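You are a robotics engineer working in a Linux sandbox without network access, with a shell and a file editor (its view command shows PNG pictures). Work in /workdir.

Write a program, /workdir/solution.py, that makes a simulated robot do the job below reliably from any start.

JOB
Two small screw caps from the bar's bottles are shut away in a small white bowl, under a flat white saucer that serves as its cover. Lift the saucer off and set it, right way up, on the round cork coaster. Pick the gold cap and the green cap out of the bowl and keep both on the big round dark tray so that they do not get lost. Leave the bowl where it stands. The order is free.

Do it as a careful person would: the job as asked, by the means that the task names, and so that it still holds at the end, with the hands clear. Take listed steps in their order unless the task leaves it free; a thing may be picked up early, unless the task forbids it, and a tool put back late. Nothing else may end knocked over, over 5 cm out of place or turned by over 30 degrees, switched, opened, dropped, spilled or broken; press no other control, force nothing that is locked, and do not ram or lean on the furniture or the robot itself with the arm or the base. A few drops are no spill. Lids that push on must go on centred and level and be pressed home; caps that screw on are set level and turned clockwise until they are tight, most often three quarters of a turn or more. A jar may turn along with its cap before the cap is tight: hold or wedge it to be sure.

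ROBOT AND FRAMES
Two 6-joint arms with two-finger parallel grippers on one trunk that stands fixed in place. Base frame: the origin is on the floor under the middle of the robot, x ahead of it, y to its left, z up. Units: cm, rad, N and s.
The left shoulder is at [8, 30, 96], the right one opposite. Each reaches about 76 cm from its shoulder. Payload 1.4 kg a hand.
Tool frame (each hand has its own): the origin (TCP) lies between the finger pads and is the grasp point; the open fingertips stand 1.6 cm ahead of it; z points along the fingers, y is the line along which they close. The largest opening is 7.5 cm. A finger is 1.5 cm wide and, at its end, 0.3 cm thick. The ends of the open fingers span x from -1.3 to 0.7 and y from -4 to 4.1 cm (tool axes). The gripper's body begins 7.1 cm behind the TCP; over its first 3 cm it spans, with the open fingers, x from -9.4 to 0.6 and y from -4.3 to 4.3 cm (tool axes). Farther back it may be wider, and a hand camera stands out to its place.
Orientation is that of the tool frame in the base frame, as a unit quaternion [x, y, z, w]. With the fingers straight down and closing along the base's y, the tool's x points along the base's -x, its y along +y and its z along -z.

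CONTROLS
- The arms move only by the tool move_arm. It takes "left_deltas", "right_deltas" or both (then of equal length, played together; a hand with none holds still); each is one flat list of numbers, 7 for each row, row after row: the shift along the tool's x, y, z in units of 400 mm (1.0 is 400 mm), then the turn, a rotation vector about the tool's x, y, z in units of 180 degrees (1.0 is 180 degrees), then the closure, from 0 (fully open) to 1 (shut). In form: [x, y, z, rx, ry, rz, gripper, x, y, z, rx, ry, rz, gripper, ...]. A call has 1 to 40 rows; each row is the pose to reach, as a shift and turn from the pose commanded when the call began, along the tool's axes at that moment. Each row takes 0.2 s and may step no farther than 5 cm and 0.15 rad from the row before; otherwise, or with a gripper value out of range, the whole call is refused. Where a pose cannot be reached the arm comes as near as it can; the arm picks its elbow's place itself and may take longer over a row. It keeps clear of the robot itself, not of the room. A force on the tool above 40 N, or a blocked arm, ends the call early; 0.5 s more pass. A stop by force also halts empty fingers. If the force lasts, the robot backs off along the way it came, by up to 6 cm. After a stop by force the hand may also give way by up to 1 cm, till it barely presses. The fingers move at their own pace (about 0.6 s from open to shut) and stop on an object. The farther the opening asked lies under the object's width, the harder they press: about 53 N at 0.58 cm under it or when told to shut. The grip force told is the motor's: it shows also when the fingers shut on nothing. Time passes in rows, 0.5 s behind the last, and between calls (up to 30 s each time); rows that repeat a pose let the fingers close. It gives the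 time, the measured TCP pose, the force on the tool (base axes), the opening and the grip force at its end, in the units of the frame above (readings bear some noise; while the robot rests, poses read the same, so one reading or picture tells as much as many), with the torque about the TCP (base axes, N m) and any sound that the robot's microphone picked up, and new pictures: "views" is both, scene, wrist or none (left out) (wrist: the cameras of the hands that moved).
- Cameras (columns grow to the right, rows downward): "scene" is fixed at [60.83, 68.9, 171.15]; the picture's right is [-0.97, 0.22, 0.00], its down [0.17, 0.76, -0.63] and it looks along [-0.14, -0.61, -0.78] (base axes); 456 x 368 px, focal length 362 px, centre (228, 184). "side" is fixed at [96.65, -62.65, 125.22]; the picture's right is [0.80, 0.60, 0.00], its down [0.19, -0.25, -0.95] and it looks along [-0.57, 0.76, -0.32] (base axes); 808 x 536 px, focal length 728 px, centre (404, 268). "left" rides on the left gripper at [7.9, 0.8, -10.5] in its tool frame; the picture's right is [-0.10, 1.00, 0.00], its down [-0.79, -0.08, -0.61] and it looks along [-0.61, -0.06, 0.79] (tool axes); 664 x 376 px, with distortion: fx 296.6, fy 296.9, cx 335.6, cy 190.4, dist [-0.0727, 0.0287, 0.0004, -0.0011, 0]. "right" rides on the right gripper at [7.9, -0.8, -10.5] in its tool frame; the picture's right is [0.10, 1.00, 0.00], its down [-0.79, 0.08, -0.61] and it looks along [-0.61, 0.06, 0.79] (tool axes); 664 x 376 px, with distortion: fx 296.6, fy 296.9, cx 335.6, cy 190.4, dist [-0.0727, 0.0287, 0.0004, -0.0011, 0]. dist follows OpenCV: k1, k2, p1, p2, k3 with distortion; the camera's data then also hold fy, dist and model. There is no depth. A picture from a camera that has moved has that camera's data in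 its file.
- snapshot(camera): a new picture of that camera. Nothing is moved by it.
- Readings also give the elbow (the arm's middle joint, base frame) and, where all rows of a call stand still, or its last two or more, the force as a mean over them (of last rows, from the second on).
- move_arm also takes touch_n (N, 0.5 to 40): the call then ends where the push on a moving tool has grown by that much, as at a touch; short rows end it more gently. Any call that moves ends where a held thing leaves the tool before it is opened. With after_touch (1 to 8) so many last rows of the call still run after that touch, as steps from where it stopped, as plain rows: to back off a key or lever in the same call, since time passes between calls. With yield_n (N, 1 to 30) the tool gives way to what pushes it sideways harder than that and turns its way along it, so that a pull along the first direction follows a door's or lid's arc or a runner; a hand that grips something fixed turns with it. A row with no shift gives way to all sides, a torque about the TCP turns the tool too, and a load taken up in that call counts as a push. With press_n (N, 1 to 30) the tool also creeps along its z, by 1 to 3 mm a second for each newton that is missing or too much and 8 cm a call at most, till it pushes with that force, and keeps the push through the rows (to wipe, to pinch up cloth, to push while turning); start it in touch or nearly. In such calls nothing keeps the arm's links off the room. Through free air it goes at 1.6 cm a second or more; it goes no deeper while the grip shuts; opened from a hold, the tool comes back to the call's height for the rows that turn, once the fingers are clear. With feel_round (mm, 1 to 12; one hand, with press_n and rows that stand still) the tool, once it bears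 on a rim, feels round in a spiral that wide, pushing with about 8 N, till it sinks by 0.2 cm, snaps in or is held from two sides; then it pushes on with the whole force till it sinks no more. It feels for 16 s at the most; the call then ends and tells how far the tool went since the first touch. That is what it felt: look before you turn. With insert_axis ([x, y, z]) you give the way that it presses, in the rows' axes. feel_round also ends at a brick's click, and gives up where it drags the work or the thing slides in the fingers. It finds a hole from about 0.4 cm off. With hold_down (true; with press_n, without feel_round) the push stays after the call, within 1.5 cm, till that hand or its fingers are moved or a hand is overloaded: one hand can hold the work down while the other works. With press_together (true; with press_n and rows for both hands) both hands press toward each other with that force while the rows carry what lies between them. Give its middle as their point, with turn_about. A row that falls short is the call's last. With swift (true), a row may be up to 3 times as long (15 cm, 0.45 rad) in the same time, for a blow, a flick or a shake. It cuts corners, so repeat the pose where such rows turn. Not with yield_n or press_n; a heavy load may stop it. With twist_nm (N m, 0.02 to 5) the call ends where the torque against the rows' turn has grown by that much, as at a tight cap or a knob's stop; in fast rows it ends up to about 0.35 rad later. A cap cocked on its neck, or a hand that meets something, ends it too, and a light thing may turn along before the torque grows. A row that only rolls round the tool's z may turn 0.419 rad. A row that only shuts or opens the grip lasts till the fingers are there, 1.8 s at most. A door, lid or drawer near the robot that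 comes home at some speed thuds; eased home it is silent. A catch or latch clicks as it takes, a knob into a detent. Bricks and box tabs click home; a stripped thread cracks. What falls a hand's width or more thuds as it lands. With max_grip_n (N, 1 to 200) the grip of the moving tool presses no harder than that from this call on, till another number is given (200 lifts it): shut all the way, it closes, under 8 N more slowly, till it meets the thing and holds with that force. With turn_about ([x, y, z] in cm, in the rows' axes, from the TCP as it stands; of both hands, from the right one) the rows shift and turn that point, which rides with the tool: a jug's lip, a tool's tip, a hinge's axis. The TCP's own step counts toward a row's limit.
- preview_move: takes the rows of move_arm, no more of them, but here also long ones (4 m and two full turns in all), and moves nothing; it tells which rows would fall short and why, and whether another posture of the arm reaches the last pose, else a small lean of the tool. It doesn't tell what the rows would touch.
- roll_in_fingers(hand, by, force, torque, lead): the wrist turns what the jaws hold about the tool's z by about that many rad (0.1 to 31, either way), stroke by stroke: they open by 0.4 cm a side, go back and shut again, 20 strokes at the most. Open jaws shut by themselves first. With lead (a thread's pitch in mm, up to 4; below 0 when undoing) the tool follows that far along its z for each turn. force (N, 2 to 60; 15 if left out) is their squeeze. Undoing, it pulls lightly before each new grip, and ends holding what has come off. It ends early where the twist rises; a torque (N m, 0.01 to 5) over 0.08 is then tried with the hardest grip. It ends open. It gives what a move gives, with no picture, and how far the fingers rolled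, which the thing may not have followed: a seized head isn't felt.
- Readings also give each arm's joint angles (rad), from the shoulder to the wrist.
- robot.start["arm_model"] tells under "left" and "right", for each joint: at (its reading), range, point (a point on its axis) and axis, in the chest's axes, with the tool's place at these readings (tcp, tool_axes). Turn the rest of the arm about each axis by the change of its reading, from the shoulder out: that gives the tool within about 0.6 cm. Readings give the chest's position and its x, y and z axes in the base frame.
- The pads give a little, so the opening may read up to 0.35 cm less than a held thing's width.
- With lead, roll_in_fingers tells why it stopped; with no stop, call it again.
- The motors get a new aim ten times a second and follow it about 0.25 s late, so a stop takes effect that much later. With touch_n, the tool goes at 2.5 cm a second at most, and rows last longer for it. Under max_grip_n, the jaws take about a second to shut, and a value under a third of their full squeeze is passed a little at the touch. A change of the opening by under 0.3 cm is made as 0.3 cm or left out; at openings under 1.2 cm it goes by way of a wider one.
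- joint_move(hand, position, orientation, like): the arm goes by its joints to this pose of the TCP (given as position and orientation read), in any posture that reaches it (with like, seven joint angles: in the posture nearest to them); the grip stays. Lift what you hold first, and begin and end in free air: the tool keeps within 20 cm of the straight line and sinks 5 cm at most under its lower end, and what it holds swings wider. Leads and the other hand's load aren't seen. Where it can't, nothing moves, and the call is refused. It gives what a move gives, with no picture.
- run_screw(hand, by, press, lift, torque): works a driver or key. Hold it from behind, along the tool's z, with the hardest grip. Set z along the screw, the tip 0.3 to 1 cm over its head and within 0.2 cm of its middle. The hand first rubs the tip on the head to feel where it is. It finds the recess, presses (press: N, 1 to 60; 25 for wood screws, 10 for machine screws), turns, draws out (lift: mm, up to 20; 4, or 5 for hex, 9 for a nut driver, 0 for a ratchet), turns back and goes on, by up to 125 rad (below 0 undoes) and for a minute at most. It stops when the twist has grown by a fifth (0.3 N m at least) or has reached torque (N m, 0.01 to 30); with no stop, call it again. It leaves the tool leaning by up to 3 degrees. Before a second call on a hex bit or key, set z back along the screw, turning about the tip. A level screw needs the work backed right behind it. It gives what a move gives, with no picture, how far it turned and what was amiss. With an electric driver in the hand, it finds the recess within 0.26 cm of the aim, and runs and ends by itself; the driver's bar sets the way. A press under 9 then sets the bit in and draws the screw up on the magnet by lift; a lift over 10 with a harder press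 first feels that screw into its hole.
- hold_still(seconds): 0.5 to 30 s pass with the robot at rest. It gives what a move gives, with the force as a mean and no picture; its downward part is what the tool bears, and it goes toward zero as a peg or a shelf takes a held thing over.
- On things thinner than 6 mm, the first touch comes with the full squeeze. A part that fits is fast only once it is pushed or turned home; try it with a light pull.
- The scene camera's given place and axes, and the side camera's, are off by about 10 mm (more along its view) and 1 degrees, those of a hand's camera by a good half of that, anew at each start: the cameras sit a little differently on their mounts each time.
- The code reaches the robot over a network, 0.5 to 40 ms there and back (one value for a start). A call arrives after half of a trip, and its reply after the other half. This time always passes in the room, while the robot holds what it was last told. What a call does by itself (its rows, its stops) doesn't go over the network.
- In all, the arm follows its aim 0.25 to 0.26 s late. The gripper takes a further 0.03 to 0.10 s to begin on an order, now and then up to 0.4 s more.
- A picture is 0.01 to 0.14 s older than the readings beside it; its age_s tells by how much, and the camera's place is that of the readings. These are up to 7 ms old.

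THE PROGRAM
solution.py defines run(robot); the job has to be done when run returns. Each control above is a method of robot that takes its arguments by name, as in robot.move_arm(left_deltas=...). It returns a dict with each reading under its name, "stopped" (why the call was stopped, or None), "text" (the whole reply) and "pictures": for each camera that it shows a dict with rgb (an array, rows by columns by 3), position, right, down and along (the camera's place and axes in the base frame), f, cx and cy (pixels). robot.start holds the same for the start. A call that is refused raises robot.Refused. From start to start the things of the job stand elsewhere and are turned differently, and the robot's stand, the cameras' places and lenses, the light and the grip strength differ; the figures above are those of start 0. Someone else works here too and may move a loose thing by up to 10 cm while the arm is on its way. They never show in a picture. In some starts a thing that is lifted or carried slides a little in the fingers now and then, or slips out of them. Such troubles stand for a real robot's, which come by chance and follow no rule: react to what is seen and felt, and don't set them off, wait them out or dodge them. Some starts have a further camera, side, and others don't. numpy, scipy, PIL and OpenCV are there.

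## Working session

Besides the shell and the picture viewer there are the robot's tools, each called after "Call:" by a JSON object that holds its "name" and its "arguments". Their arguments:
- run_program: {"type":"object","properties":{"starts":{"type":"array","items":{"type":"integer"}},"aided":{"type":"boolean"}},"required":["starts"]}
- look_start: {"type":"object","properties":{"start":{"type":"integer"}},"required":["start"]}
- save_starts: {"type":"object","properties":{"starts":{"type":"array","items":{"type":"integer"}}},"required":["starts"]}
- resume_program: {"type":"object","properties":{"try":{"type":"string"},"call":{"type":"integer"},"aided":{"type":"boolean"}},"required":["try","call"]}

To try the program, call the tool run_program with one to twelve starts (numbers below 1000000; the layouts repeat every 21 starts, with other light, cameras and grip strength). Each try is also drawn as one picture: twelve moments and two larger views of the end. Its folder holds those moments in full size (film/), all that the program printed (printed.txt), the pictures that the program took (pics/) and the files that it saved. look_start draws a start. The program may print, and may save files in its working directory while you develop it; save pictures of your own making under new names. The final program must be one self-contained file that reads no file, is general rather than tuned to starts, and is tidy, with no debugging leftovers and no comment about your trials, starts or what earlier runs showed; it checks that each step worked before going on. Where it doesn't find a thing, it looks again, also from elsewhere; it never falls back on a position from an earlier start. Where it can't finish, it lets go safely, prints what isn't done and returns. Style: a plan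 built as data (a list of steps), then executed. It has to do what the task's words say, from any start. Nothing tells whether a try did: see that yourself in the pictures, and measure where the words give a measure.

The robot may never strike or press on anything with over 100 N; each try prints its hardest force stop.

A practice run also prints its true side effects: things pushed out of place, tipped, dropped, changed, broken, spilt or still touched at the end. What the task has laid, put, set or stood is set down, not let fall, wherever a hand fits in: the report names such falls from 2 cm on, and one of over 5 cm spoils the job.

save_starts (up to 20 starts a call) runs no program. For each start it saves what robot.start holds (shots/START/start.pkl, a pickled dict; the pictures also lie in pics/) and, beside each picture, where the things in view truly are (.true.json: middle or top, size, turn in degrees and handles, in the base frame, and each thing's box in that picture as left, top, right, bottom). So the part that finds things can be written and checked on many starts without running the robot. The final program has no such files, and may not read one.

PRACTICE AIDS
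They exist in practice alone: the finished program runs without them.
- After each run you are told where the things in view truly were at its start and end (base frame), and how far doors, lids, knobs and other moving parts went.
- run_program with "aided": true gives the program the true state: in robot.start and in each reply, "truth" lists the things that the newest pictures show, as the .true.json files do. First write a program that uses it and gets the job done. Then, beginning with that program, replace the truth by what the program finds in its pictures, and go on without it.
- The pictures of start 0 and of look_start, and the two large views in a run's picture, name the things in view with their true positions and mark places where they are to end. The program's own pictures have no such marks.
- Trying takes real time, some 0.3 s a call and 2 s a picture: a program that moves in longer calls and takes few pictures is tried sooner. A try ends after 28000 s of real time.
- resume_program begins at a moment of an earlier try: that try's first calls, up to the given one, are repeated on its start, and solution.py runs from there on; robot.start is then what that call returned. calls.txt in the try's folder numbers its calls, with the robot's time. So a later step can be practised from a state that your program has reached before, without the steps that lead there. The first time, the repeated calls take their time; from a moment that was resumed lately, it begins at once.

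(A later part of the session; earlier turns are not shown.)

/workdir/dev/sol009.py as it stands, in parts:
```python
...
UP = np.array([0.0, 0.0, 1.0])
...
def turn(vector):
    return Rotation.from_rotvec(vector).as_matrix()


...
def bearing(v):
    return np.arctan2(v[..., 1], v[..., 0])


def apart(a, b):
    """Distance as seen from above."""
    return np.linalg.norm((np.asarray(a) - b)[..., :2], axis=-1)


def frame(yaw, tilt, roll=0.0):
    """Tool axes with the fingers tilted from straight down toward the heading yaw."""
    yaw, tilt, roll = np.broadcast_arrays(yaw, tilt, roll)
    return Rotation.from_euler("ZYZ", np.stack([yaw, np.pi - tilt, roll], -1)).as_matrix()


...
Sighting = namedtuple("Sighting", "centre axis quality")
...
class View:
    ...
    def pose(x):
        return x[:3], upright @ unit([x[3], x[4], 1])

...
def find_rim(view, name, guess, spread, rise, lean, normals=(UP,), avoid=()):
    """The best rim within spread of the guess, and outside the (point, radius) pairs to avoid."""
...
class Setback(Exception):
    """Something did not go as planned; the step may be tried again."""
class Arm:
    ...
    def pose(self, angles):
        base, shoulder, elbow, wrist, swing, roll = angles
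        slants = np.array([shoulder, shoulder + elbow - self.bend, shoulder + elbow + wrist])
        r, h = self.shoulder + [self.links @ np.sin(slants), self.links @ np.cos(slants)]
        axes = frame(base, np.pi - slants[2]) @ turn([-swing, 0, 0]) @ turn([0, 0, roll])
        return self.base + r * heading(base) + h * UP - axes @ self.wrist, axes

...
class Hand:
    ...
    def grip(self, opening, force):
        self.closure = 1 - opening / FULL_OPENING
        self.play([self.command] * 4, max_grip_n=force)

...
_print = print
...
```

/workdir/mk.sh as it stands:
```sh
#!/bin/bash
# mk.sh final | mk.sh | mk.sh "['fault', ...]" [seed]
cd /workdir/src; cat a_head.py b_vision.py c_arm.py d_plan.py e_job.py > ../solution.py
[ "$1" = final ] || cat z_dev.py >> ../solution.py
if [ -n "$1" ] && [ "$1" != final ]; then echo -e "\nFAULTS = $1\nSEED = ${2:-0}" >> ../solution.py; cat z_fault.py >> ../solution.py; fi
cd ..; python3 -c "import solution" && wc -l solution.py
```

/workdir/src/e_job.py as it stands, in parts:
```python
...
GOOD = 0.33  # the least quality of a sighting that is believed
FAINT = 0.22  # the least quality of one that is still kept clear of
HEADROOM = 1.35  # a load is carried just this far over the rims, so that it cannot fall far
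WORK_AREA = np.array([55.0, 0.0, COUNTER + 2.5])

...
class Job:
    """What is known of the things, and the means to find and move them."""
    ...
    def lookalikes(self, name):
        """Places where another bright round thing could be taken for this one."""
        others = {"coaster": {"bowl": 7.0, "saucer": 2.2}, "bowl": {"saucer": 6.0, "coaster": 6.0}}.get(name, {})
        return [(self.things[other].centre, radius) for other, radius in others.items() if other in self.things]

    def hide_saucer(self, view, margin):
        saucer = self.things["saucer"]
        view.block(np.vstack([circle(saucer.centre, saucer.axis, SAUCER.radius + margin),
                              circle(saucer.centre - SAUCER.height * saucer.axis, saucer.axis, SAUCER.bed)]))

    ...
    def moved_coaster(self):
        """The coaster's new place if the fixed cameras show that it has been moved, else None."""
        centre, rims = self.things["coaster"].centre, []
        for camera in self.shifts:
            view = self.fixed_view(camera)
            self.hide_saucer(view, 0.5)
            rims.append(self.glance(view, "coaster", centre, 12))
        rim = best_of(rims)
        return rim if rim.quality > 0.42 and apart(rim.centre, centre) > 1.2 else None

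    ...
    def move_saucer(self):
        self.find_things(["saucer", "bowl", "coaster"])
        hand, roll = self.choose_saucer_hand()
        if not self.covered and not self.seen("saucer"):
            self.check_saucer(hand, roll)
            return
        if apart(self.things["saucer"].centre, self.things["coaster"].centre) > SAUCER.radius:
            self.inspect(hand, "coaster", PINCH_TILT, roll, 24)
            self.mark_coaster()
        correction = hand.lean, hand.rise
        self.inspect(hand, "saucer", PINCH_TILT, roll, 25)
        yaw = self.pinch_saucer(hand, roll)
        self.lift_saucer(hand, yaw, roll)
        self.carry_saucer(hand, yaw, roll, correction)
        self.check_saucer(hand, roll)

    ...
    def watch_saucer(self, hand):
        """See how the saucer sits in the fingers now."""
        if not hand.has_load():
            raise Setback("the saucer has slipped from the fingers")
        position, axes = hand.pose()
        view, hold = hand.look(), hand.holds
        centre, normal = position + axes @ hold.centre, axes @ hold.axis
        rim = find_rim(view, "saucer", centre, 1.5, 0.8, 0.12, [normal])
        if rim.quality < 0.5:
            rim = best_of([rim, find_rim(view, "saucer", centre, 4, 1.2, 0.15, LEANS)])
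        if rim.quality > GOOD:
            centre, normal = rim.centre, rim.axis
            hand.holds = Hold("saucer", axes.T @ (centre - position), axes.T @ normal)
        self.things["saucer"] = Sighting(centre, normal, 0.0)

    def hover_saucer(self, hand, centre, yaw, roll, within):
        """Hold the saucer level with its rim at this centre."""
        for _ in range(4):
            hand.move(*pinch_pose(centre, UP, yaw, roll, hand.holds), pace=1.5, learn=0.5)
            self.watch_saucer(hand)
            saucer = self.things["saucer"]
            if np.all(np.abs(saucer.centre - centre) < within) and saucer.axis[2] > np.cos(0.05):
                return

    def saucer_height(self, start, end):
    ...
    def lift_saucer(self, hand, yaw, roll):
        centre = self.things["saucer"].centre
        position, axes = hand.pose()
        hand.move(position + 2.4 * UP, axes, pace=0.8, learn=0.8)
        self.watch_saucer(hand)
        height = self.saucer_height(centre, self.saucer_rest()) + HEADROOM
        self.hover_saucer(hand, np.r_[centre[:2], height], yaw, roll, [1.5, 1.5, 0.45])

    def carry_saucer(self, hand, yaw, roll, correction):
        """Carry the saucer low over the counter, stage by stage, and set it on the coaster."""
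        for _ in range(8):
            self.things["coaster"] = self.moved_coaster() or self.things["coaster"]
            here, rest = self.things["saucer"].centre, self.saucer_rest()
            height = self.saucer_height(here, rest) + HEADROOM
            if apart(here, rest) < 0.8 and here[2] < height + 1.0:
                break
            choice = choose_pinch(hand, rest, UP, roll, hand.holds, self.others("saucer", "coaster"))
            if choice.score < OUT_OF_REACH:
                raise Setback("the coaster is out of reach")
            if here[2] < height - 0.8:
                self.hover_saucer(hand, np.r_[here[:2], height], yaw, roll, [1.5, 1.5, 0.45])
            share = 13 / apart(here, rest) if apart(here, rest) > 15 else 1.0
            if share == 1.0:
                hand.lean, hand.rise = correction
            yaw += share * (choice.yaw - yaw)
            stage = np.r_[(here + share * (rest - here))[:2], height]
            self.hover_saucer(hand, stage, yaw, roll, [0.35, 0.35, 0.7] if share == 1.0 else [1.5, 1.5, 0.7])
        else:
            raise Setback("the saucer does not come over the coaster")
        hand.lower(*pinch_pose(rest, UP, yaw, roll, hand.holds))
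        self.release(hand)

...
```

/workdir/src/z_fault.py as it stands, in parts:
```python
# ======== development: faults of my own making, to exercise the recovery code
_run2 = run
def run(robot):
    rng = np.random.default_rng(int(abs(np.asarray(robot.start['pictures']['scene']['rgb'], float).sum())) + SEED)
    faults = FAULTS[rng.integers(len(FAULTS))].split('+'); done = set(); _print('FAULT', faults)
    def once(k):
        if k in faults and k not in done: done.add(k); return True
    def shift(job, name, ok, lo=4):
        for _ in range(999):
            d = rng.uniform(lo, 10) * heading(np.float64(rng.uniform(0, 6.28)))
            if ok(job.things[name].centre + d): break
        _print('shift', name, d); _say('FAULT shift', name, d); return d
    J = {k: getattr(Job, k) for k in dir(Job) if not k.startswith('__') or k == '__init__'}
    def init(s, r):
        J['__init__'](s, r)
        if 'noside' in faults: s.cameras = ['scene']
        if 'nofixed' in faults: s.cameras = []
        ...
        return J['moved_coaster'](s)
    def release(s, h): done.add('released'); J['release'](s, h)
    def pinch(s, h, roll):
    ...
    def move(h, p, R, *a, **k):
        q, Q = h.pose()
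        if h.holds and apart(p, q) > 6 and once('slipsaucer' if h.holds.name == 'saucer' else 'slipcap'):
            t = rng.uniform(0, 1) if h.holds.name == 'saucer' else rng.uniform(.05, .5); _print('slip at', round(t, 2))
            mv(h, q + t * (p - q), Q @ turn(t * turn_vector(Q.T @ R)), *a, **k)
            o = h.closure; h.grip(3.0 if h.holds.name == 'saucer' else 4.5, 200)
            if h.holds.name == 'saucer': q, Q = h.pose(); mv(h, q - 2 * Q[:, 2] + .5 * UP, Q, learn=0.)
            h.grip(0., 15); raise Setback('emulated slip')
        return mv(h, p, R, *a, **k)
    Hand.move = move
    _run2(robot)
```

```bash
cd /workdir; python3 - <<'E'
p='src/e_job.py'; s=open(p).read()
def rep(a,b):
    global s
    assert s.count(a)==1,(s.count(a),a); s=s.replace(a,b)
rep('''FAINT = 0.22''','''SURE = 0.42  # the least quality of one that shows that the coaster has been moved
FAINT = 0.22''')
rep('rim.quality > 0.42 and','rim.quality > SURE and')
rep('''        self.lift_saucer(hand, yaw, roll)
        self.carry_saucer(hand, yaw, roll, correction)
''','''        self.lift_saucer(hand, yaw, roll)
        self.carry_saucer(hand, yaw, roll, correction)
''')
rep('''        """See how the saucer sits in the fingers now."""''','''        """See how the saucer sits in the fingers now; returns the view."""''')
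rep('''        self.things["saucer"] = Sighting(centre, normal, 0.0)

''','''        self.things["saucer"] = Sighting(centre, normal, 0.0)
        return view

''')
rep('''        """Hold the saucer level with its rim at this centre."""''','''        """Hold the saucer level with its rim at this centre; returns the last view."""''')
rep('''            self.watch_saucer(hand)
            saucer = self.things["saucer"]
            if np.all(np.abs(saucer.centre - centre) < within) and saucer.axis[2] > np.cos(0.05):
                return
''','''            view = self.watch_saucer(hand)
            saucer = self.things["saucer"]
            if np.all(np.abs(saucer.centre - centre) < within) and saucer.axis[2] > np.cos(0.05):
                break
        return view

    def follow_coaster(self, view):
        """Look past the held saucer for the coaster; where it does not show, ask the fixed cameras."""
        coaster = self.things["coaster"]
        self.hide_saucer(view, 0.2)
        rim = find_rim(view, "coaster", coaster.centre, 12, 0.6, 0.04, avoid=self.lookalikes("coaster"))
        if rim.quality > SURE:
            self.things["coaster"] = Sighting(np.r_[rim.centre[:2], coaster.centre[2]], UP, rim.quality)
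        else:
            self.things["coaster"] = self.moved_coaster() or coaster
''')
rep('''        for _ in range(8):
            self.things["coaster"] = self.moved_coaster() or self.things["coaster"]
            here, rest''','''        self.things["coaster"] = self.moved_coaster() or self.things["coaster"]
        for _ in range(8):
            here, rest''')
rep('''            share = 13 / apart(here, rest) if apart(here, rest) > 15 else 1.0
            if share == 1.0:
                hand.lean, hand.rise = correction
            yaw += share * (choice.yaw - yaw)
            stage = np.r_[(here + share * (rest - here))[:2], height]
            self.hover_saucer(hand, stage, yaw, roll, [0.35, 0.35, 0.7] if share == 1.0 else [1.5, 1.5, 0.7])
''','''            way = apart(here, rest)
            stages = np.ceil((way - LAST_STAGE - 1.5) / 15)
            share = (1 - LAST_STAGE / way) / stages if stages > 0 else 1.0
            if stages <= 1:
                hand.lean, hand.rise = correction
            yaw += share * (choice.yaw - yaw)
            stage = np.r_[(here + share * (rest - here))[:2], height]
            within = [1.5, 1.5, 0.7] if stages > 0 else [0.35, 0.35, 0.7]
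            self.follow_coaster(self.hover_saucer(hand, stage, yaw, roll, within))
''')
rep('''WORK_AREA =''','''LAST_STAGE = 7.5  # this far from the coaster, the hand's camera sees it best beside the saucer
WORK_AREA =''')
open(p,'w').write(s)

p='src/z_fault.py'; s=open(p).read()
rep('''    def release(s, h):''','''    def follow(s, view):
        if 'coaster_after' in faults and 'released' not in done: return
        J['follow_coaster'](s, view)
    Job.follow_coaster = follow
    def lift(s, h, yaw, roll):
        J['lift_saucer'](s, h, yaw, roll)
        if once('back_saucer'):
            q, Q = h.pose(); h.move(q - [0, 8, 0], Q); raise Setback('emulated stop')
    Job.lift_saucer = lift
    def release(s, h):''')
rep('''        return mv(h, p, R, *a, **k)
''','''        if h.holds and h.holds.name != 'saucer' and apart(p, q) > 6:
            if once('back_cap'):
                mv(h, (p + q) / 2, Q); raise Setback('emulated stop')
            if once('tipcap'):
                yaw = bearing(Q[:, 2]); tilt = np.arccos(-Q[2, 2]); j = _JOB[0]; b = j.things['bowl'].centre
                to = np.r_[b[:2] + rng.choice([1, 0]) * np.array([-10, -2.]), 98.5]
                mv(h, np.r_[q[:2], 99.5], Q); A = frame(yaw, 1.1) @ turn([0, 0, 1.3])
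                mv(h, to + UP, A); mv(h, np.r_[to[:2], 95.3 if apart(to, b) < 1 else 93.8], A, pace=1.)
                _print('tip', np.degrees(np.arccos((A @ h.holds.axis)[2])), to)
                h.grip(4.5, 200); mv(h, to + 2 * UP, A); mv(h, to + 2 * UP, Q); h.grip(0., 15); raise Setback('emulated slip')
        return mv(h, p, R, *a, **k)
''')
rep("        J['__init__'](s, r)\n","        J['__init__'](s, r); _JOB.append(s)\n")
rep("_run2 = run\n","_run2 = run; _JOB = []\n")
rep("faults = FAULTS[rng.integers(len(FAULTS))]","faults = FAULTS[rng.integers(len(FAULTS))]")
open(p,'w').write(s)
E
./mk.sh "['noside+coaster_late+relay','coaster_late+tipcap','nofixed+back_cap','bowl+tipcap','back_saucer+relay']" 1; cat dev/sum.py
```

```text
1479 solution.py
import sys,pickle,glob,numpy as np
# one line per run: the end state from the truth in the log (aided runs)
for d in sorted(glob.glob(f'/workdir/runs/{sys.argv[1]}')):
    try: L=pickle.load(open(d+'/log.pkl','rb'))
    except Exception as e: print(d,e); continue
    T={};T0={}
    for l in L:
        tr=l[3].get('truth') or []
        c=[t for t in tr if t['name']=='lid']
        if len(c)==2: T['caps']=c
        for t in tr: T[t['name']]=t; T0.setdefault(t['name'],t)
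    xy=lambda t:np.array(t['centre'][:2]); n=np.linalg.norm
    print(d[14:],'saucer off %.1f tilt %d z %.1f'%(n(xy(T['lemon slice dish'])-xy(T['spare coaster'])),T['lemon slice dish']['tilt'],T['lemon slice dish']['centre'][2]),
      '| caps',[(round(float(n(xy(c)-xy(T['round tray']))),1),c['centre'][2],c['tilt']) for c in T.get('caps',[])],
      '| moved',{k[:12]:round(float(n(xy(T[k])-xy(T0[k]))),1) for k in T0 if k not in('lid','lemon slice dish','lemon half') and n(xy(T[k])-xy(T0[k]))>.15})
```

Call:
{"name": "run_program", "arguments": {"starts": [42,43,44,46,48,49,50,51,52,53], "aided": true}}

```text
start 42: the program ran to its end; ended at 218 s after 115 calls; force stops 0; side effects: berry dish was pushed out of place; berry dish was to be left alone; picture: runs/011_start42/film.png
truly, at the start (base frame, cm): lemon slice dish middle [63.0, 4.0, 93.8], turned 90.0 degrees; spare coaster middle [53.5, -24.4, 90.3], turned 94.0 degrees; round tray middle [54.7, 33.2, 91.2], turned -180.0 degrees; bar spoon middle [76.6, -29.5, 91.4], turned 91.0 degrees; top bar drawer unit drawer middle [69.5, -49.5, 77.7], slid to 0.0 (shut 0.0, open 47.5); lemon half middle [59.0, -61.5, 94.0], turned -170.0 degrees; berry bowl middle [63.0, 4.0, 91.4], turned 90.0 degrees; lemon half middle [53.0, -70.0, 94.0], turned 140.0 degrees; wooden board middle [56.5, -70.0, 91.1], turned 93.0 degrees; spirit measure middle [79.5, -12.5, 95.4], turned 90.0 degrees; second bar drawer unit drawer middle [69.5, -49.5, 63.4], slid to 0.0 (shut 0.0, open 47.5); shot glass middle [75.5, -56.5, 93.0], turned 90.0 degrees
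truly, at the end (base frame, cm): lemon slice dish middle [53.8, -24.3, 91.5], turned 69.0 degrees; spare coaster middle [53.9, -24.4, 90.3], turned 95.0 degrees; lid middle [60.3, 36.8, 92.4], turned 3.0 degrees; round tray middle [54.7, 33.2, 91.2], turned -180.0 degrees; lid middle [54.0, 37.0, 91.4], turned 118.0 degrees; lemon half middle [59.0, -61.5, 94.0], turned -170.0 degrees; lemon half middle [53.0, -70.0, 94.0], turned 140.0 degrees; berry bowl middle [60.2, 33.4, 91.8], turned 82.0 degrees; wooden board middle [56.5, -70.0, 91.1], turned 93.0 degrees; lemon half middle [60.0, -78.5, 94.0], turned 90.0 degrees
truly, parts that move: top bar drawer unit drawer slides from 0 (shut) to 475 (open) mm: 0 at the start, 0 to 0 on the way, 0 at the end; second bar drawer unit drawer slides from 0 (shut) to 475 (open) mm: 0 at the start, 0 to 0 on the way, 0 at the end
FAULT ['bowl', 'tipcap']
shift saucer [ 2.53 -7.92  0.  ]
While trying to set the saucer on the coaster: the saucer is not where it was
tip 59.99024087887512 [62.93  3.7  98.5 ]
While trying to put one cap on the tray: emulated slip
t 218.2 calls 115 ['!!MOVED spare coaster [53.5, -24.4, 90.3] [53.9, -24.4, 90.3] t 69.0', '!!MOVED berry bowl [63.1, 3.9, 91.4] [62.4, 3.0, 91.7] t 190.5', '!!MOVED berry bowl [62.4, 3.0, 91.7] [60.4, 3.7, 93.0] t 192.8', '!!MOVED berry bowl [60.5, 3.7, 92.8] [60.9, 3.5, 94.2] t 195.4', '!!MOVED berry bowl [60.9, 3.5, 94.2] [57.8, 33.2, 93.5] t 201.1', '!!MOVED berry bowl [57.8, 33.2, 93.5] [59.8, 33.2, 93.0] t 203.5']

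start 43: the program ran to its end; ended at 207 s after 96 calls; force stops 0; side effects: berry dish was pushed out of place; berry dish was to be left alone; picture: runs/011_start43/film.png
truly, at the start (base frame, cm): lemon slice dish middle [53.0, -1.0, 93.8], turned 90.0 degrees; spare coaster middle [48.1, -21.6, 90.3], turned -72.0 degrees; round tray middle [45.4, 33.2, 91.2], turned -5.0 degrees; bar spoon middle [66.6, -34.5, 91.4], turned 91.0 degrees; berry bowl middle [53.0, -1.0, 91.4], turned 90.0 degrees; lemon half middle [49.0, -66.5, 94.0], turned -170.0 degrees; spirit measure middle [69.5, -17.5, 95.4], turned 90.0 degrees; steel shaker middle [74.5, -27.5, 99.8], turned 90.0 degrees
truly, at the end (base frame, cm): lemon slice dish middle [48.3, -21.5, 91.5], turned 73.0 degrees; spare coaster middle [48.5, -21.7, 90.3], turned -71.0 degrees; lid middle [45.6, 32.8, 91.4], turned 101.0 degrees; round tray middle [45.4, 33.2, 91.2], turned -5.0 degrees; lid middle [46.9, 41.9, 91.9], turned 161.0 degrees; berry bowl middle [46.3, 40.0, 91.8], turned 161.0 degrees; lemon half middle [49.0, -66.5, 94.0], turned -170.0 degrees; lemon half middle [43.0, -75.0, 94.0], turned 140.0 degrees; wooden board middle [46.5, -75.0, 91.1], turned 93.0 degrees; shot glass middle [65.5, -61.5, 93.0], turned 90.0 degrees; top bar drawer unit drawer middle [59.5, -54.5, 77.7], slid to 0.0 (shut 0.0, open 47.5); bar spoon middle [66.6, -34.5, 91.4], turned 91.0 degrees; lemon half middle [50.0, -83.5, 94.0], turned 90.0 degrees; juice beaker middle [64.0, -71.0, 94.3], turned 90.0 degrees
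truly, parts that move: top bar drawer unit drawer slides from 0 (shut) to 475 (open) mm: 0 at the start, 0 to 0 on the way, 0 at the end
FAULT ['coaster_late', 'tipcap']
shift coaster [-3.42 -0.48  0.  ]
tip 59.0292596234431 [42.7  -4.27 98.5 ]
While trying to put one cap on the tray: emulated slip
t 206.6 calls 96 ['!!MOVED spare coaster [48.1, -21.6, 90.3] [48.5, -21.7, 90.3] t 49.4', '!!MOVED berry bowl [53.0, -1.0, 91.4] [53.1, -1.4, 91.5] t 157.4', '!!MOVED berry bowl [53.1, -1.4, 91.5] [51.4, 0.4, 93.9] t 159.9', '!!MOVED berry bowl [51.4, 0.4, 93.9] [51.7, 0.2, 94.7] t 161.2', '!!MOVED berry bowl [51.7, 0.2, 94.7] [45.4, 37.7, 94.7] t 167.4', '!!MOVED berry bowl [45.4, 37.7, 94.7] [44.4, 39.3, 94.9] t 169.4']

start 44: the program ran to its end; ended at 191 s after 90 calls; force stops 0; side effects: none; picture: runs/011_start44/film.png
truly, at the start (base frame, cm): lemon slice dish middle [53.0, 4.0, 93.8], turned 90.0 degrees; spare coaster middle [53.1, -18.3, 90.3], turned -143.0 degrees; round tray middle [45.5, 36.4, 91.2], turned 95.0 degrees; bar spoon middle [66.6, -29.5, 91.4], turned 91.0 degrees; berry bowl middle [53.0, 4.0, 91.4], turned 90.0 degrees; top bar drawer unit drawer middle [59.5, -49.5, 77.7], slid to 0.0 (shut 0.0, open 47.5); spirit measure middle [69.5, -12.5, 95.4], turned 90.0 degrees; lemon half middle [49.0, -61.5, 94.0], turned -170.0 degrees
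truly, at the end (base frame, cm): lemon slice dish middle [53.3, -18.4, 91.5], turned 71.0 degrees; spare coaster middle [53.6, -18.3, 90.3], turned -143.0 degrees; lid middle [46.2, 36.8, 91.4], turned 104.0 degrees; round tray middle [45.5, 36.4, 91.2], turned 95.0 degrees; lid middle [40.2, 35.0, 91.4], turned 101.0 degrees; lemon half middle [49.0, -61.5, 94.0], turned -170.0 degrees; lemon half middle [43.0, -70.0, 94.0], turned 140.0 degrees; wooden board middle [46.5, -70.0, 91.1], turned 93.0 degrees; shot glass middle [65.5, -56.5, 93.0], turned 90.0 degrees; lemon half middle [50.0, -78.5, 94.0], turned 90.0 degrees; top bar drawer unit drawer middle [59.5, -49.5, 77.7], slid to 0.0 (shut 0.0, open 47.5); juice beaker middle [64.0, -66.0, 94.3], turned 90.0 degrees; bar spoon middle [66.6, -29.5, 91.4], turned 91.0 degrees
truly, parts that move: top bar drawer unit drawer slides from 0 (shut) to 475 (open) mm: 0 at the start, 0 to 0 on the way, 0 at the end; second bar drawer unit drawer slides from 0 (shut) to 475 (open) mm: 0 at the start, 0 to 0 on the way, 0 at the end
FAULT ['nofixed', 'back_cap']
While trying to put one cap on the tray: emulated stop
t 191.4 calls 90 ['!!MOVED spare coaster [53.1, -18.3, 90.3] [53.6, -18.3, 90.3] t 64.3']

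start 46: the program ran to its end; ended at 278 s after 141 calls; force stops 0; side effects: berry dish was pushed out of place; berry dish was to be left alone; picture: runs/011_start46/film.png
truly, at the start (base frame, cm): lemon slice dish middle [58.0, -6.0, 93.8], turned 90.0 degrees; spare coaster middle [60.6, -23.9, 90.3], turned 139.0 degrees; round tray middle [50.4, 21.4, 91.2], turned 91.0 degrees; berry bowl middle [58.0, -6.0, 91.4], turned 90.0 degrees; right glass cupboard door middle [44.7, 44.6, 51.0], turned to 0.0 degrees (shut 0.0, open 108.0); bar spoon middle [71.6, -39.5, 91.4], turned 91.0 degrees; spirit measure middle [74.5, -22.5, 95.4], turned 90.0 degrees
truly, at the end (base frame, cm): lemon slice dish middle [60.8, -24.1, 91.5], turned 71.0 degrees; spare coaster middle [61.0, -24.0, 90.3], turned 140.0 degrees; lid middle [50.8, 23.9, 91.4], turned -68.0 degrees; round tray middle [50.4, 21.4, 91.2], turned 91.0 degrees; lid middle [45.9, 16.0, 91.4], turned 154.0 degrees; lemon half middle [54.0, -71.5, 94.0], turned -170.0 degrees; lemon half middle [48.0, -80.0, 94.0], turned 140.0 degrees; wooden board middle [51.5, -80.0, 91.1], turned 93.0 degrees; bar spoon middle [71.6, -39.5, 91.4], turned 91.0 degrees
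truly, parts that move: right glass cupboard door turns from 0 (shut) to 108 (open) degrees: 0 at the start, 0 to 0 on the way, 0 at the end; top bar drawer unit drawer slides from 0 (shut) to 475 (open) mm: 0 at the start, 0 to 0 on the way, 0 at the end
FAULT ['bowl', 'tipcap']
shift saucer [1.03 9.4  0.  ]
While trying to set the saucer on the coaster: the saucer is not where it was
tip 59.03328102814329 [57.96 -5.94 98.5 ]
While trying to put one cap on the tray: emulated slip
While trying to put the other cap on the tray: the fingers did not get the gold cap
t 277.7 calls 141 ['!!MOVED spare coaster [60.6, -23.9, 90.3] [61.0, -24.0, 90.3] t 67.6', '!!MOVED berry bowl [58.0, -6.0, 91.4] [58.2, -6.7, 91.4] t 194.9', '!!MOVED berry bowl [58.2, -6.7, 91.4] [55.6, -8.2, 91.8] t 201.5', '!!MOVED berry bowl [55.6, -8.2, 91.8] [52.0, -6.1, 93.7] t 204.2', '!!MOVED berry bowl [52.0, -6.1, 93.7] [50.8, -5.4, 94.0] t 205.5', '!!MOVED berry bowl [50.8, -5.4, 94.0] [51.0, -5.0, 91.4] t 219.5']

start 48: the program ran to its end; ended at 202 s after 117 calls; force stops 0; side effects: none; picture: runs/011_start48/film.png
truly, at the start (base frame, cm): lemon slice dish middle [63.0, -6.0, 93.8], turned 90.0 degrees; spare coaster middle [67.3, -30.7, 90.3], turned 76.0 degrees; round tray middle [55.5, 23.7, 91.2], turned -85.0 degrees; berry bowl middle [63.0, -6.0, 91.4], turned 90.0 degrees; bar spoon middle [76.6, -39.5, 91.4], turned 91.0 degrees; spirit measure middle [79.5, -22.5, 95.4], turned 90.0 degrees; top bar drawer unit drawer middle [69.5, -59.5, 77.7], slid to 0.0 (shut 0.0, open 47.5); right glass cupboard door middle [49.7, 44.6, 51.0], turned to 0.0 degrees (shut 0.0, open 108.0)
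truly, at the end (base frame, cm): lemon slice dish middle [67.4, -31.1, 91.5], turned 66.0 degrees; spare coaster middle [67.7, -30.9, 90.3], turned 77.0 degrees; lid middle [51.0, 16.3, 91.4], turned 133.0 degrees; round tray middle [55.6, 23.8, 91.2], turned -85.0 degrees; lid middle [47.3, 21.1, 91.4], turned 36.0 degrees; lemon half middle [59.0, -71.5, 94.0], turned -170.0 degrees; wooden board middle [56.5, -80.0, 91.1], turned 93.0 degrees
truly, parts that move: top bar drawer unit drawer slides from 0 (shut) to 475 (open) mm: 0 at the start, 0 to 0 on the way, 0 at the end; right glass cupboard door turns from 0 (shut) to 108 (open) degrees: 0 at the start, 0 to 0 on the way, 0 at the end; second bar drawer unit drawer slides from 0 (shut) to 475 (open) mm: 0 at the start, 0 to 0 on the way, 0 at the end
FAULT ['bowl', 'tipcap']
shift saucer [-4.19 -5.73  0.  ]
While trying to set the saucer on the coaster: the saucer is not where it was
tip 61.33468554178838 [62.79 -5.68 98.5 ]
While trying to put one cap on the tray: emulated slip
t 202.2 calls 117 ['!!MOVED spare coaster [67.3, -30.7, 90.3] [67.7, -30.9, 90.3] t 66.8']

start 49: the program ran to its end; ended at 219 s after 108 calls; force stops 0; side effects: none; picture: runs/011_start49/film.png
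truly, at the start (base frame, cm): lemon slice dish middle [63.0, -6.0, 93.8], turned 90.0 degrees; spare coaster middle [49.4, -28.8, 90.3], turned 59.0 degrees; round tray middle [55.1, 25.9, 91.2], turned -178.0 degrees; berry bowl middle [63.0, -6.0, 91.4], turned 90.0 degrees; bar spoon middle [76.6, -39.5, 91.4], turned 91.0 degrees; spirit measure middle [79.5, -22.5, 95.4], turned 90.0 degrees; top bar drawer unit drawer middle [69.5, -59.5, 77.7], slid to 0.0 (shut 0.0, open 47.5); right glass cupboard door middle [49.7, 44.6, 51.0], turned to 0.0 degrees (shut 0.0, open 108.0)
truly, at the end (base frame, cm): lemon slice dish middle [49.7, -29.0, 91.5], turned 70.0 degrees; spare coaster middle [49.9, -28.9, 90.3], turned 59.0 degrees; lid middle [56.0, 25.6, 91.4], turned 115.0 degrees; round tray middle [55.1, 25.9, 91.2], turned -178.0 degrees; lid middle [49.6, 18.8, 91.4], turned 135.0 degrees; lemon half middle [59.0, -71.5, 94.0], turned -170.0 degrees; lemon half middle [53.0, -80.0, 94.0], turned 140.0 degrees; wooden board middle [56.5, -80.0, 91.1], turned 93.0 degrees
truly, parts that move: top bar drawer unit drawer slides from 0 (shut) to 475 (open) mm: 0 at the start, 0 to 0 on the way, 0 at the end; right glass cupboard door turns from 0 (shut) to 108 (open) degrees: 0 at the start, 0 to 0 on the way, 0 at the end
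FAULT ['nofixed', 'back_cap']
While trying to put one cap on the tray: emulated stop
t 218.5 calls 108 ['!!MOVED spare coaster [49.4, -28.8, 90.3] [49.9, -28.9, 90.3] t 73.0']

start 50: the program ran to its end; ended at 215 s after 118 calls; force stops 0; side effects: none; picture: runs/011_start50/film.png
truly, at the start (base frame, cm): lemon slice dish middle [58.0, -11.0, 93.8], turned 90.0 degrees; spare coaster middle [50.5, -29.5, 90.3], turned 39.0 degrees; round tray middle [50.2, 20.5, 91.2], turned -91.0 degrees; berry bowl middle [58.0, -11.0, 91.4], turned 90.0 degrees; right glass cupboard door middle [44.7, 39.6, 51.0], turned to 0.0 degrees (shut 0.0, open 108.0); bar spoon middle [71.6, -44.5, 91.4], turned 91.0 degrees; spirit measure middle [74.5, -27.5, 95.4], turned 90.0 degrees
truly, at the end (base frame, cm): lemon slice dish middle [50.9, -29.8, 91.5], turned 73.0 degrees; lid middle [49.8, 22.4, 91.9], turned -3.0 degrees; round tray middle [50.2, 20.5, 91.2], turned -91.0 degrees; lid middle [44.9, 14.8, 91.4], turned 149.0 degrees; lemon half middle [54.0, -76.5, 94.0], turned -170.0 degrees; lemon half middle [48.0, -85.0, 94.0], turned 140.0 degrees; bar spoon middle [71.6, -44.5, 91.4], turned 91.0 degrees
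truly, parts that move: right glass cupboard door turns from 0 (shut) to 108 (open) degrees: 0 at the start, 0 to 0 on the way, 0 at the end; top bar drawer unit drawer slides from 0 (shut) to 475 (open) mm: 0 at the start, 0 to 0 on the way, 0 at the end
FAULT ['bowl', 'tipcap']
shift saucer [ 3.48 -6.29  0.  ]
While trying to set the saucer on the coaster: the saucer is not where it was
tip 58.998506588428015 [ 58.06 -11.14  98.5 ]
While trying to put one cap on the tray: emulated slip
t 215.1 calls 118 ['!!MOVED spare coaster [50.5, -29.5, 90.3] [51.1, -29.5, 90.3] t 67.6']

start 51: the program ran to its end; ended at 253 s after 133 calls; force stops 0; side effects: none; picture: runs/011_start51/film.png
truly, at the start (base frame, cm): lemon slice dish middle [53.0, -11.0, 93.8], turned 90.0 degrees; spare coaster middle [46.4, -32.1, 90.3], turned 86.0 degrees; round tray middle [45.3, 15.2, 91.2], turned -91.0 degrees; berry bowl middle [53.0, -11.0, 91.4], turned 90.0 degrees; right glass cupboard door middle [39.7, 39.6, 51.0], turned to 0.0 degrees (shut 0.0, open 108.0); spirit measure middle [69.5, -27.5, 95.4], turned 90.0 degrees; bar spoon middle [66.6, -44.5, 91.4], turned 91.0 degrees; cut rocks glass middle [70.0, -5.0, 95.8], turned 80.0 degrees
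truly, at the end (base frame, cm): lemon slice dish middle [47.1, -32.2, 91.5], turned 66.0 degrees; spare coaster middle [47.1, -32.2, 90.3], turned 87.0 degrees; lid middle [41.6, 11.0, 91.4], turned 131.0 degrees; round tray middle [45.3, 15.2, 91.2], turned -91.0 degrees; lid middle [46.1, 6.3, 91.4], turned 126.0 degrees; lemon half middle [49.0, -76.5, 94.0], turned -170.0 degrees; bar spoon middle [66.6, -44.5, 91.4], turned 91.0 degrees; lemon half middle [43.0, -85.0, 94.0], turned 140.0 degrees; berry bowl middle [53.0, -11.0, 91.4], turned 90.0 degrees; spirit measure middle [69.5, -27.5, 95.4], turned 90.0 degrees; top bar drawer unit drawer middle [59.5, -64.5, 77.7], slid to 0.0 (shut 0.0, open 47.5); wooden board middle [46.5, -85.0, 91.1], turned 93.0 degrees; steel shaker middle [74.5, -37.5, 99.8], turned 90.0 degrees; shot glass middle [65.5, -71.5, 93.0], turned 90.0 degrees
truly, parts that move: right glass cupboard door turns from 0 (shut) to 108 (open) degrees: 0 at the start, 0 to 0 on the way, 0 at the end; top bar drawer unit drawer slides from 0 (shut) to 475 (open) mm: 0 at the start, 0 to 0 on the way, 0 at the end; kitchen scale tare button slides from 0 (shut) to 2 (open) mm: -0 at the start, -0 to -0 on the way, -0 at the end
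FAULT ['nofixed', 'back_cap']
While trying to set the saucer on the coaster: the coaster is out of reach
While trying to put one cap on the tray: emulated stop
t 253.3 calls 133 ['!!TEXT right hand out of reach, approached as far as the arm can: row 8 (row 8: joint 6 at its end (1 is at the shoulder); short by 0.6 cm and 0.052 rad)', '!!MOVED spare coaster [46.4, -32.1, 90.3] [47.1, -32.2, 90.3] t 134.4']

start 52: the program ran to its end; ended at 174 s after 88 calls; force stops 0; side effects: none; picture: runs/011_start52/film.png
truly, at the start (base frame, cm): lemon slice dish middle [53.0, -6.0, 93.8], turned 90.0 degrees; spare coaster middle [53.5, -31.0, 90.3], turned -26.0 degrees; round tray middle [46.0, 20.0, 91.2], turned 90.0 degrees; berry bowl middle [53.0, -6.0, 91.4], turned 90.0 degrees; bar spoon middle [66.6, -39.5, 91.4], turned 91.0 degrees; spirit measure middle [69.5, -22.5, 95.4], turned 90.0 degrees
truly, at the end (base frame, cm): lemon slice dish middle [53.8, -31.0, 91.5], turned 64.0 degrees; spare coaster middle [53.8, -31.1, 90.3], turned -26.0 degrees; lid middle [45.9, 20.4, 91.4], turned 81.0 degrees; round tray middle [46.0, 20.0, 91.2], turned 90.0 degrees; lid middle [51.3, 17.0, 91.4], turned 76.0 degrees; lemon half middle [49.0, -71.5, 94.0], turned -170.0 degrees; lemon half middle [43.0, -80.0, 94.0], turned 140.0 degrees; wooden board middle [46.5, -80.0, 91.1], turned 93.0 degrees; bar spoon middle [66.6, -39.5, 91.4], turned 91.0 degrees; shot glass middle [65.5, -66.5, 93.0], turned 90.0 degrees; top bar drawer unit drawer middle [59.5, -59.5, 77.7], slid to 0.0 (shut 0.0, open 47.5)
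truly, parts that move: top bar drawer unit drawer slides from 0 (shut) to 475 (open) mm: 0 at the start, 0 to 0 on the way, 0 at the end
FAULT ['noside', 'coaster_late', 'relay']
shift coaster [-8.84  1.76  0.  ]
t 174.4 calls 88 []

start 53: the program ran to its end; ended at 377 s after 138 calls; force stops 0; side effects: none; picture: runs/011_start53/film.png
truly, at the start (base frame, cm): lemon slice dish middle [63.0, -6.0, 93.8], turned 90.0 degrees; spare coaster middle [55.6, -28.2, 90.3], turned 161.0 degrees; round tray middle [56.4, 26.1, 91.2], turned 11.0 degrees; berry bowl middle [63.0, -6.0, 91.4], turned 90.0 degrees; bar spoon middle [76.6, -39.5, 91.4], turned 91.0 degrees; spirit measure middle [79.5, -22.5, 95.4], turned 90.0 degrees; top bar drawer unit drawer middle [69.5, -59.5, 77.7], slid to 0.0 (shut 0.0, open 47.5); right glass cupboard door middle [49.7, 44.6, 51.0], turned to 0.0 degrees (shut 0.0, open 108.0)
truly, at the end (base frame, cm): lemon slice dish middle [56.1, -28.4, 91.5], turned 67.0 degrees; spare coaster middle [56.1, -28.4, 90.3], turned 161.0 degrees; lid middle [50.8, 17.8, 91.4], turned 113.0 degrees; round tray middle [56.5, 26.2, 91.2], turned 11.0 degrees; lid middle [54.1, -5.2, 91.0], turned -8.0 degrees; lemon half middle [59.0, -71.5, 94.0], turned -170.0 degrees; lemon half middle [53.0, -80.0, 94.0], turned 140.0 degrees; wooden board middle [56.5, -80.0, 91.1], turned 93.0 degrees
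truly, parts that move: top bar drawer unit drawer slides from 0 (shut) to 475 (open) mm: 0 at the start, 0 to 0 on the way, 0 at the end; right glass cupboard door turns from 0 (shut) to 108 (open) degrees: 0 at the start, 0 to 0 on the way, 0 at the end; kitchen scale tare button slides from 0 (shut) to 2 (open) mm: -0 at the start, -0 to -0 on the way, -0 at the end
FAULT ['bowl', 'tipcap']
shift saucer [-2.15 -8.83  0.  ]
While trying to set the saucer on the coaster: the saucer is not where it was
tip 61.55553262755792 [53.21 -8.25 98.5 ]
While trying to put one cap on the tray: emulated slip
While trying to put the other cap on the tray: the green cap is not where it was
While trying to put the other cap on the tray: the green cap is not where it was
While trying to put the other cap on the tray: the green cap is not where it was
While trying to put the other cap on the tray: the green cap is not where it was
While trying to put the other cap on the tray: the green cap is not where it was
While trying to put the other cap on the tray: the green cap is not where it was
While trying to put the other cap on the tray: the green cap is not where it was
While trying to put the other cap on the tray: the green cap is not where it was
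Not done: put the other cap on the tray
t 376.6 calls 138 ['!!MOVED spare coaster [55.6, -28.2, 90.3] [56.1, -28.4, 90.3] t 62.7']
```

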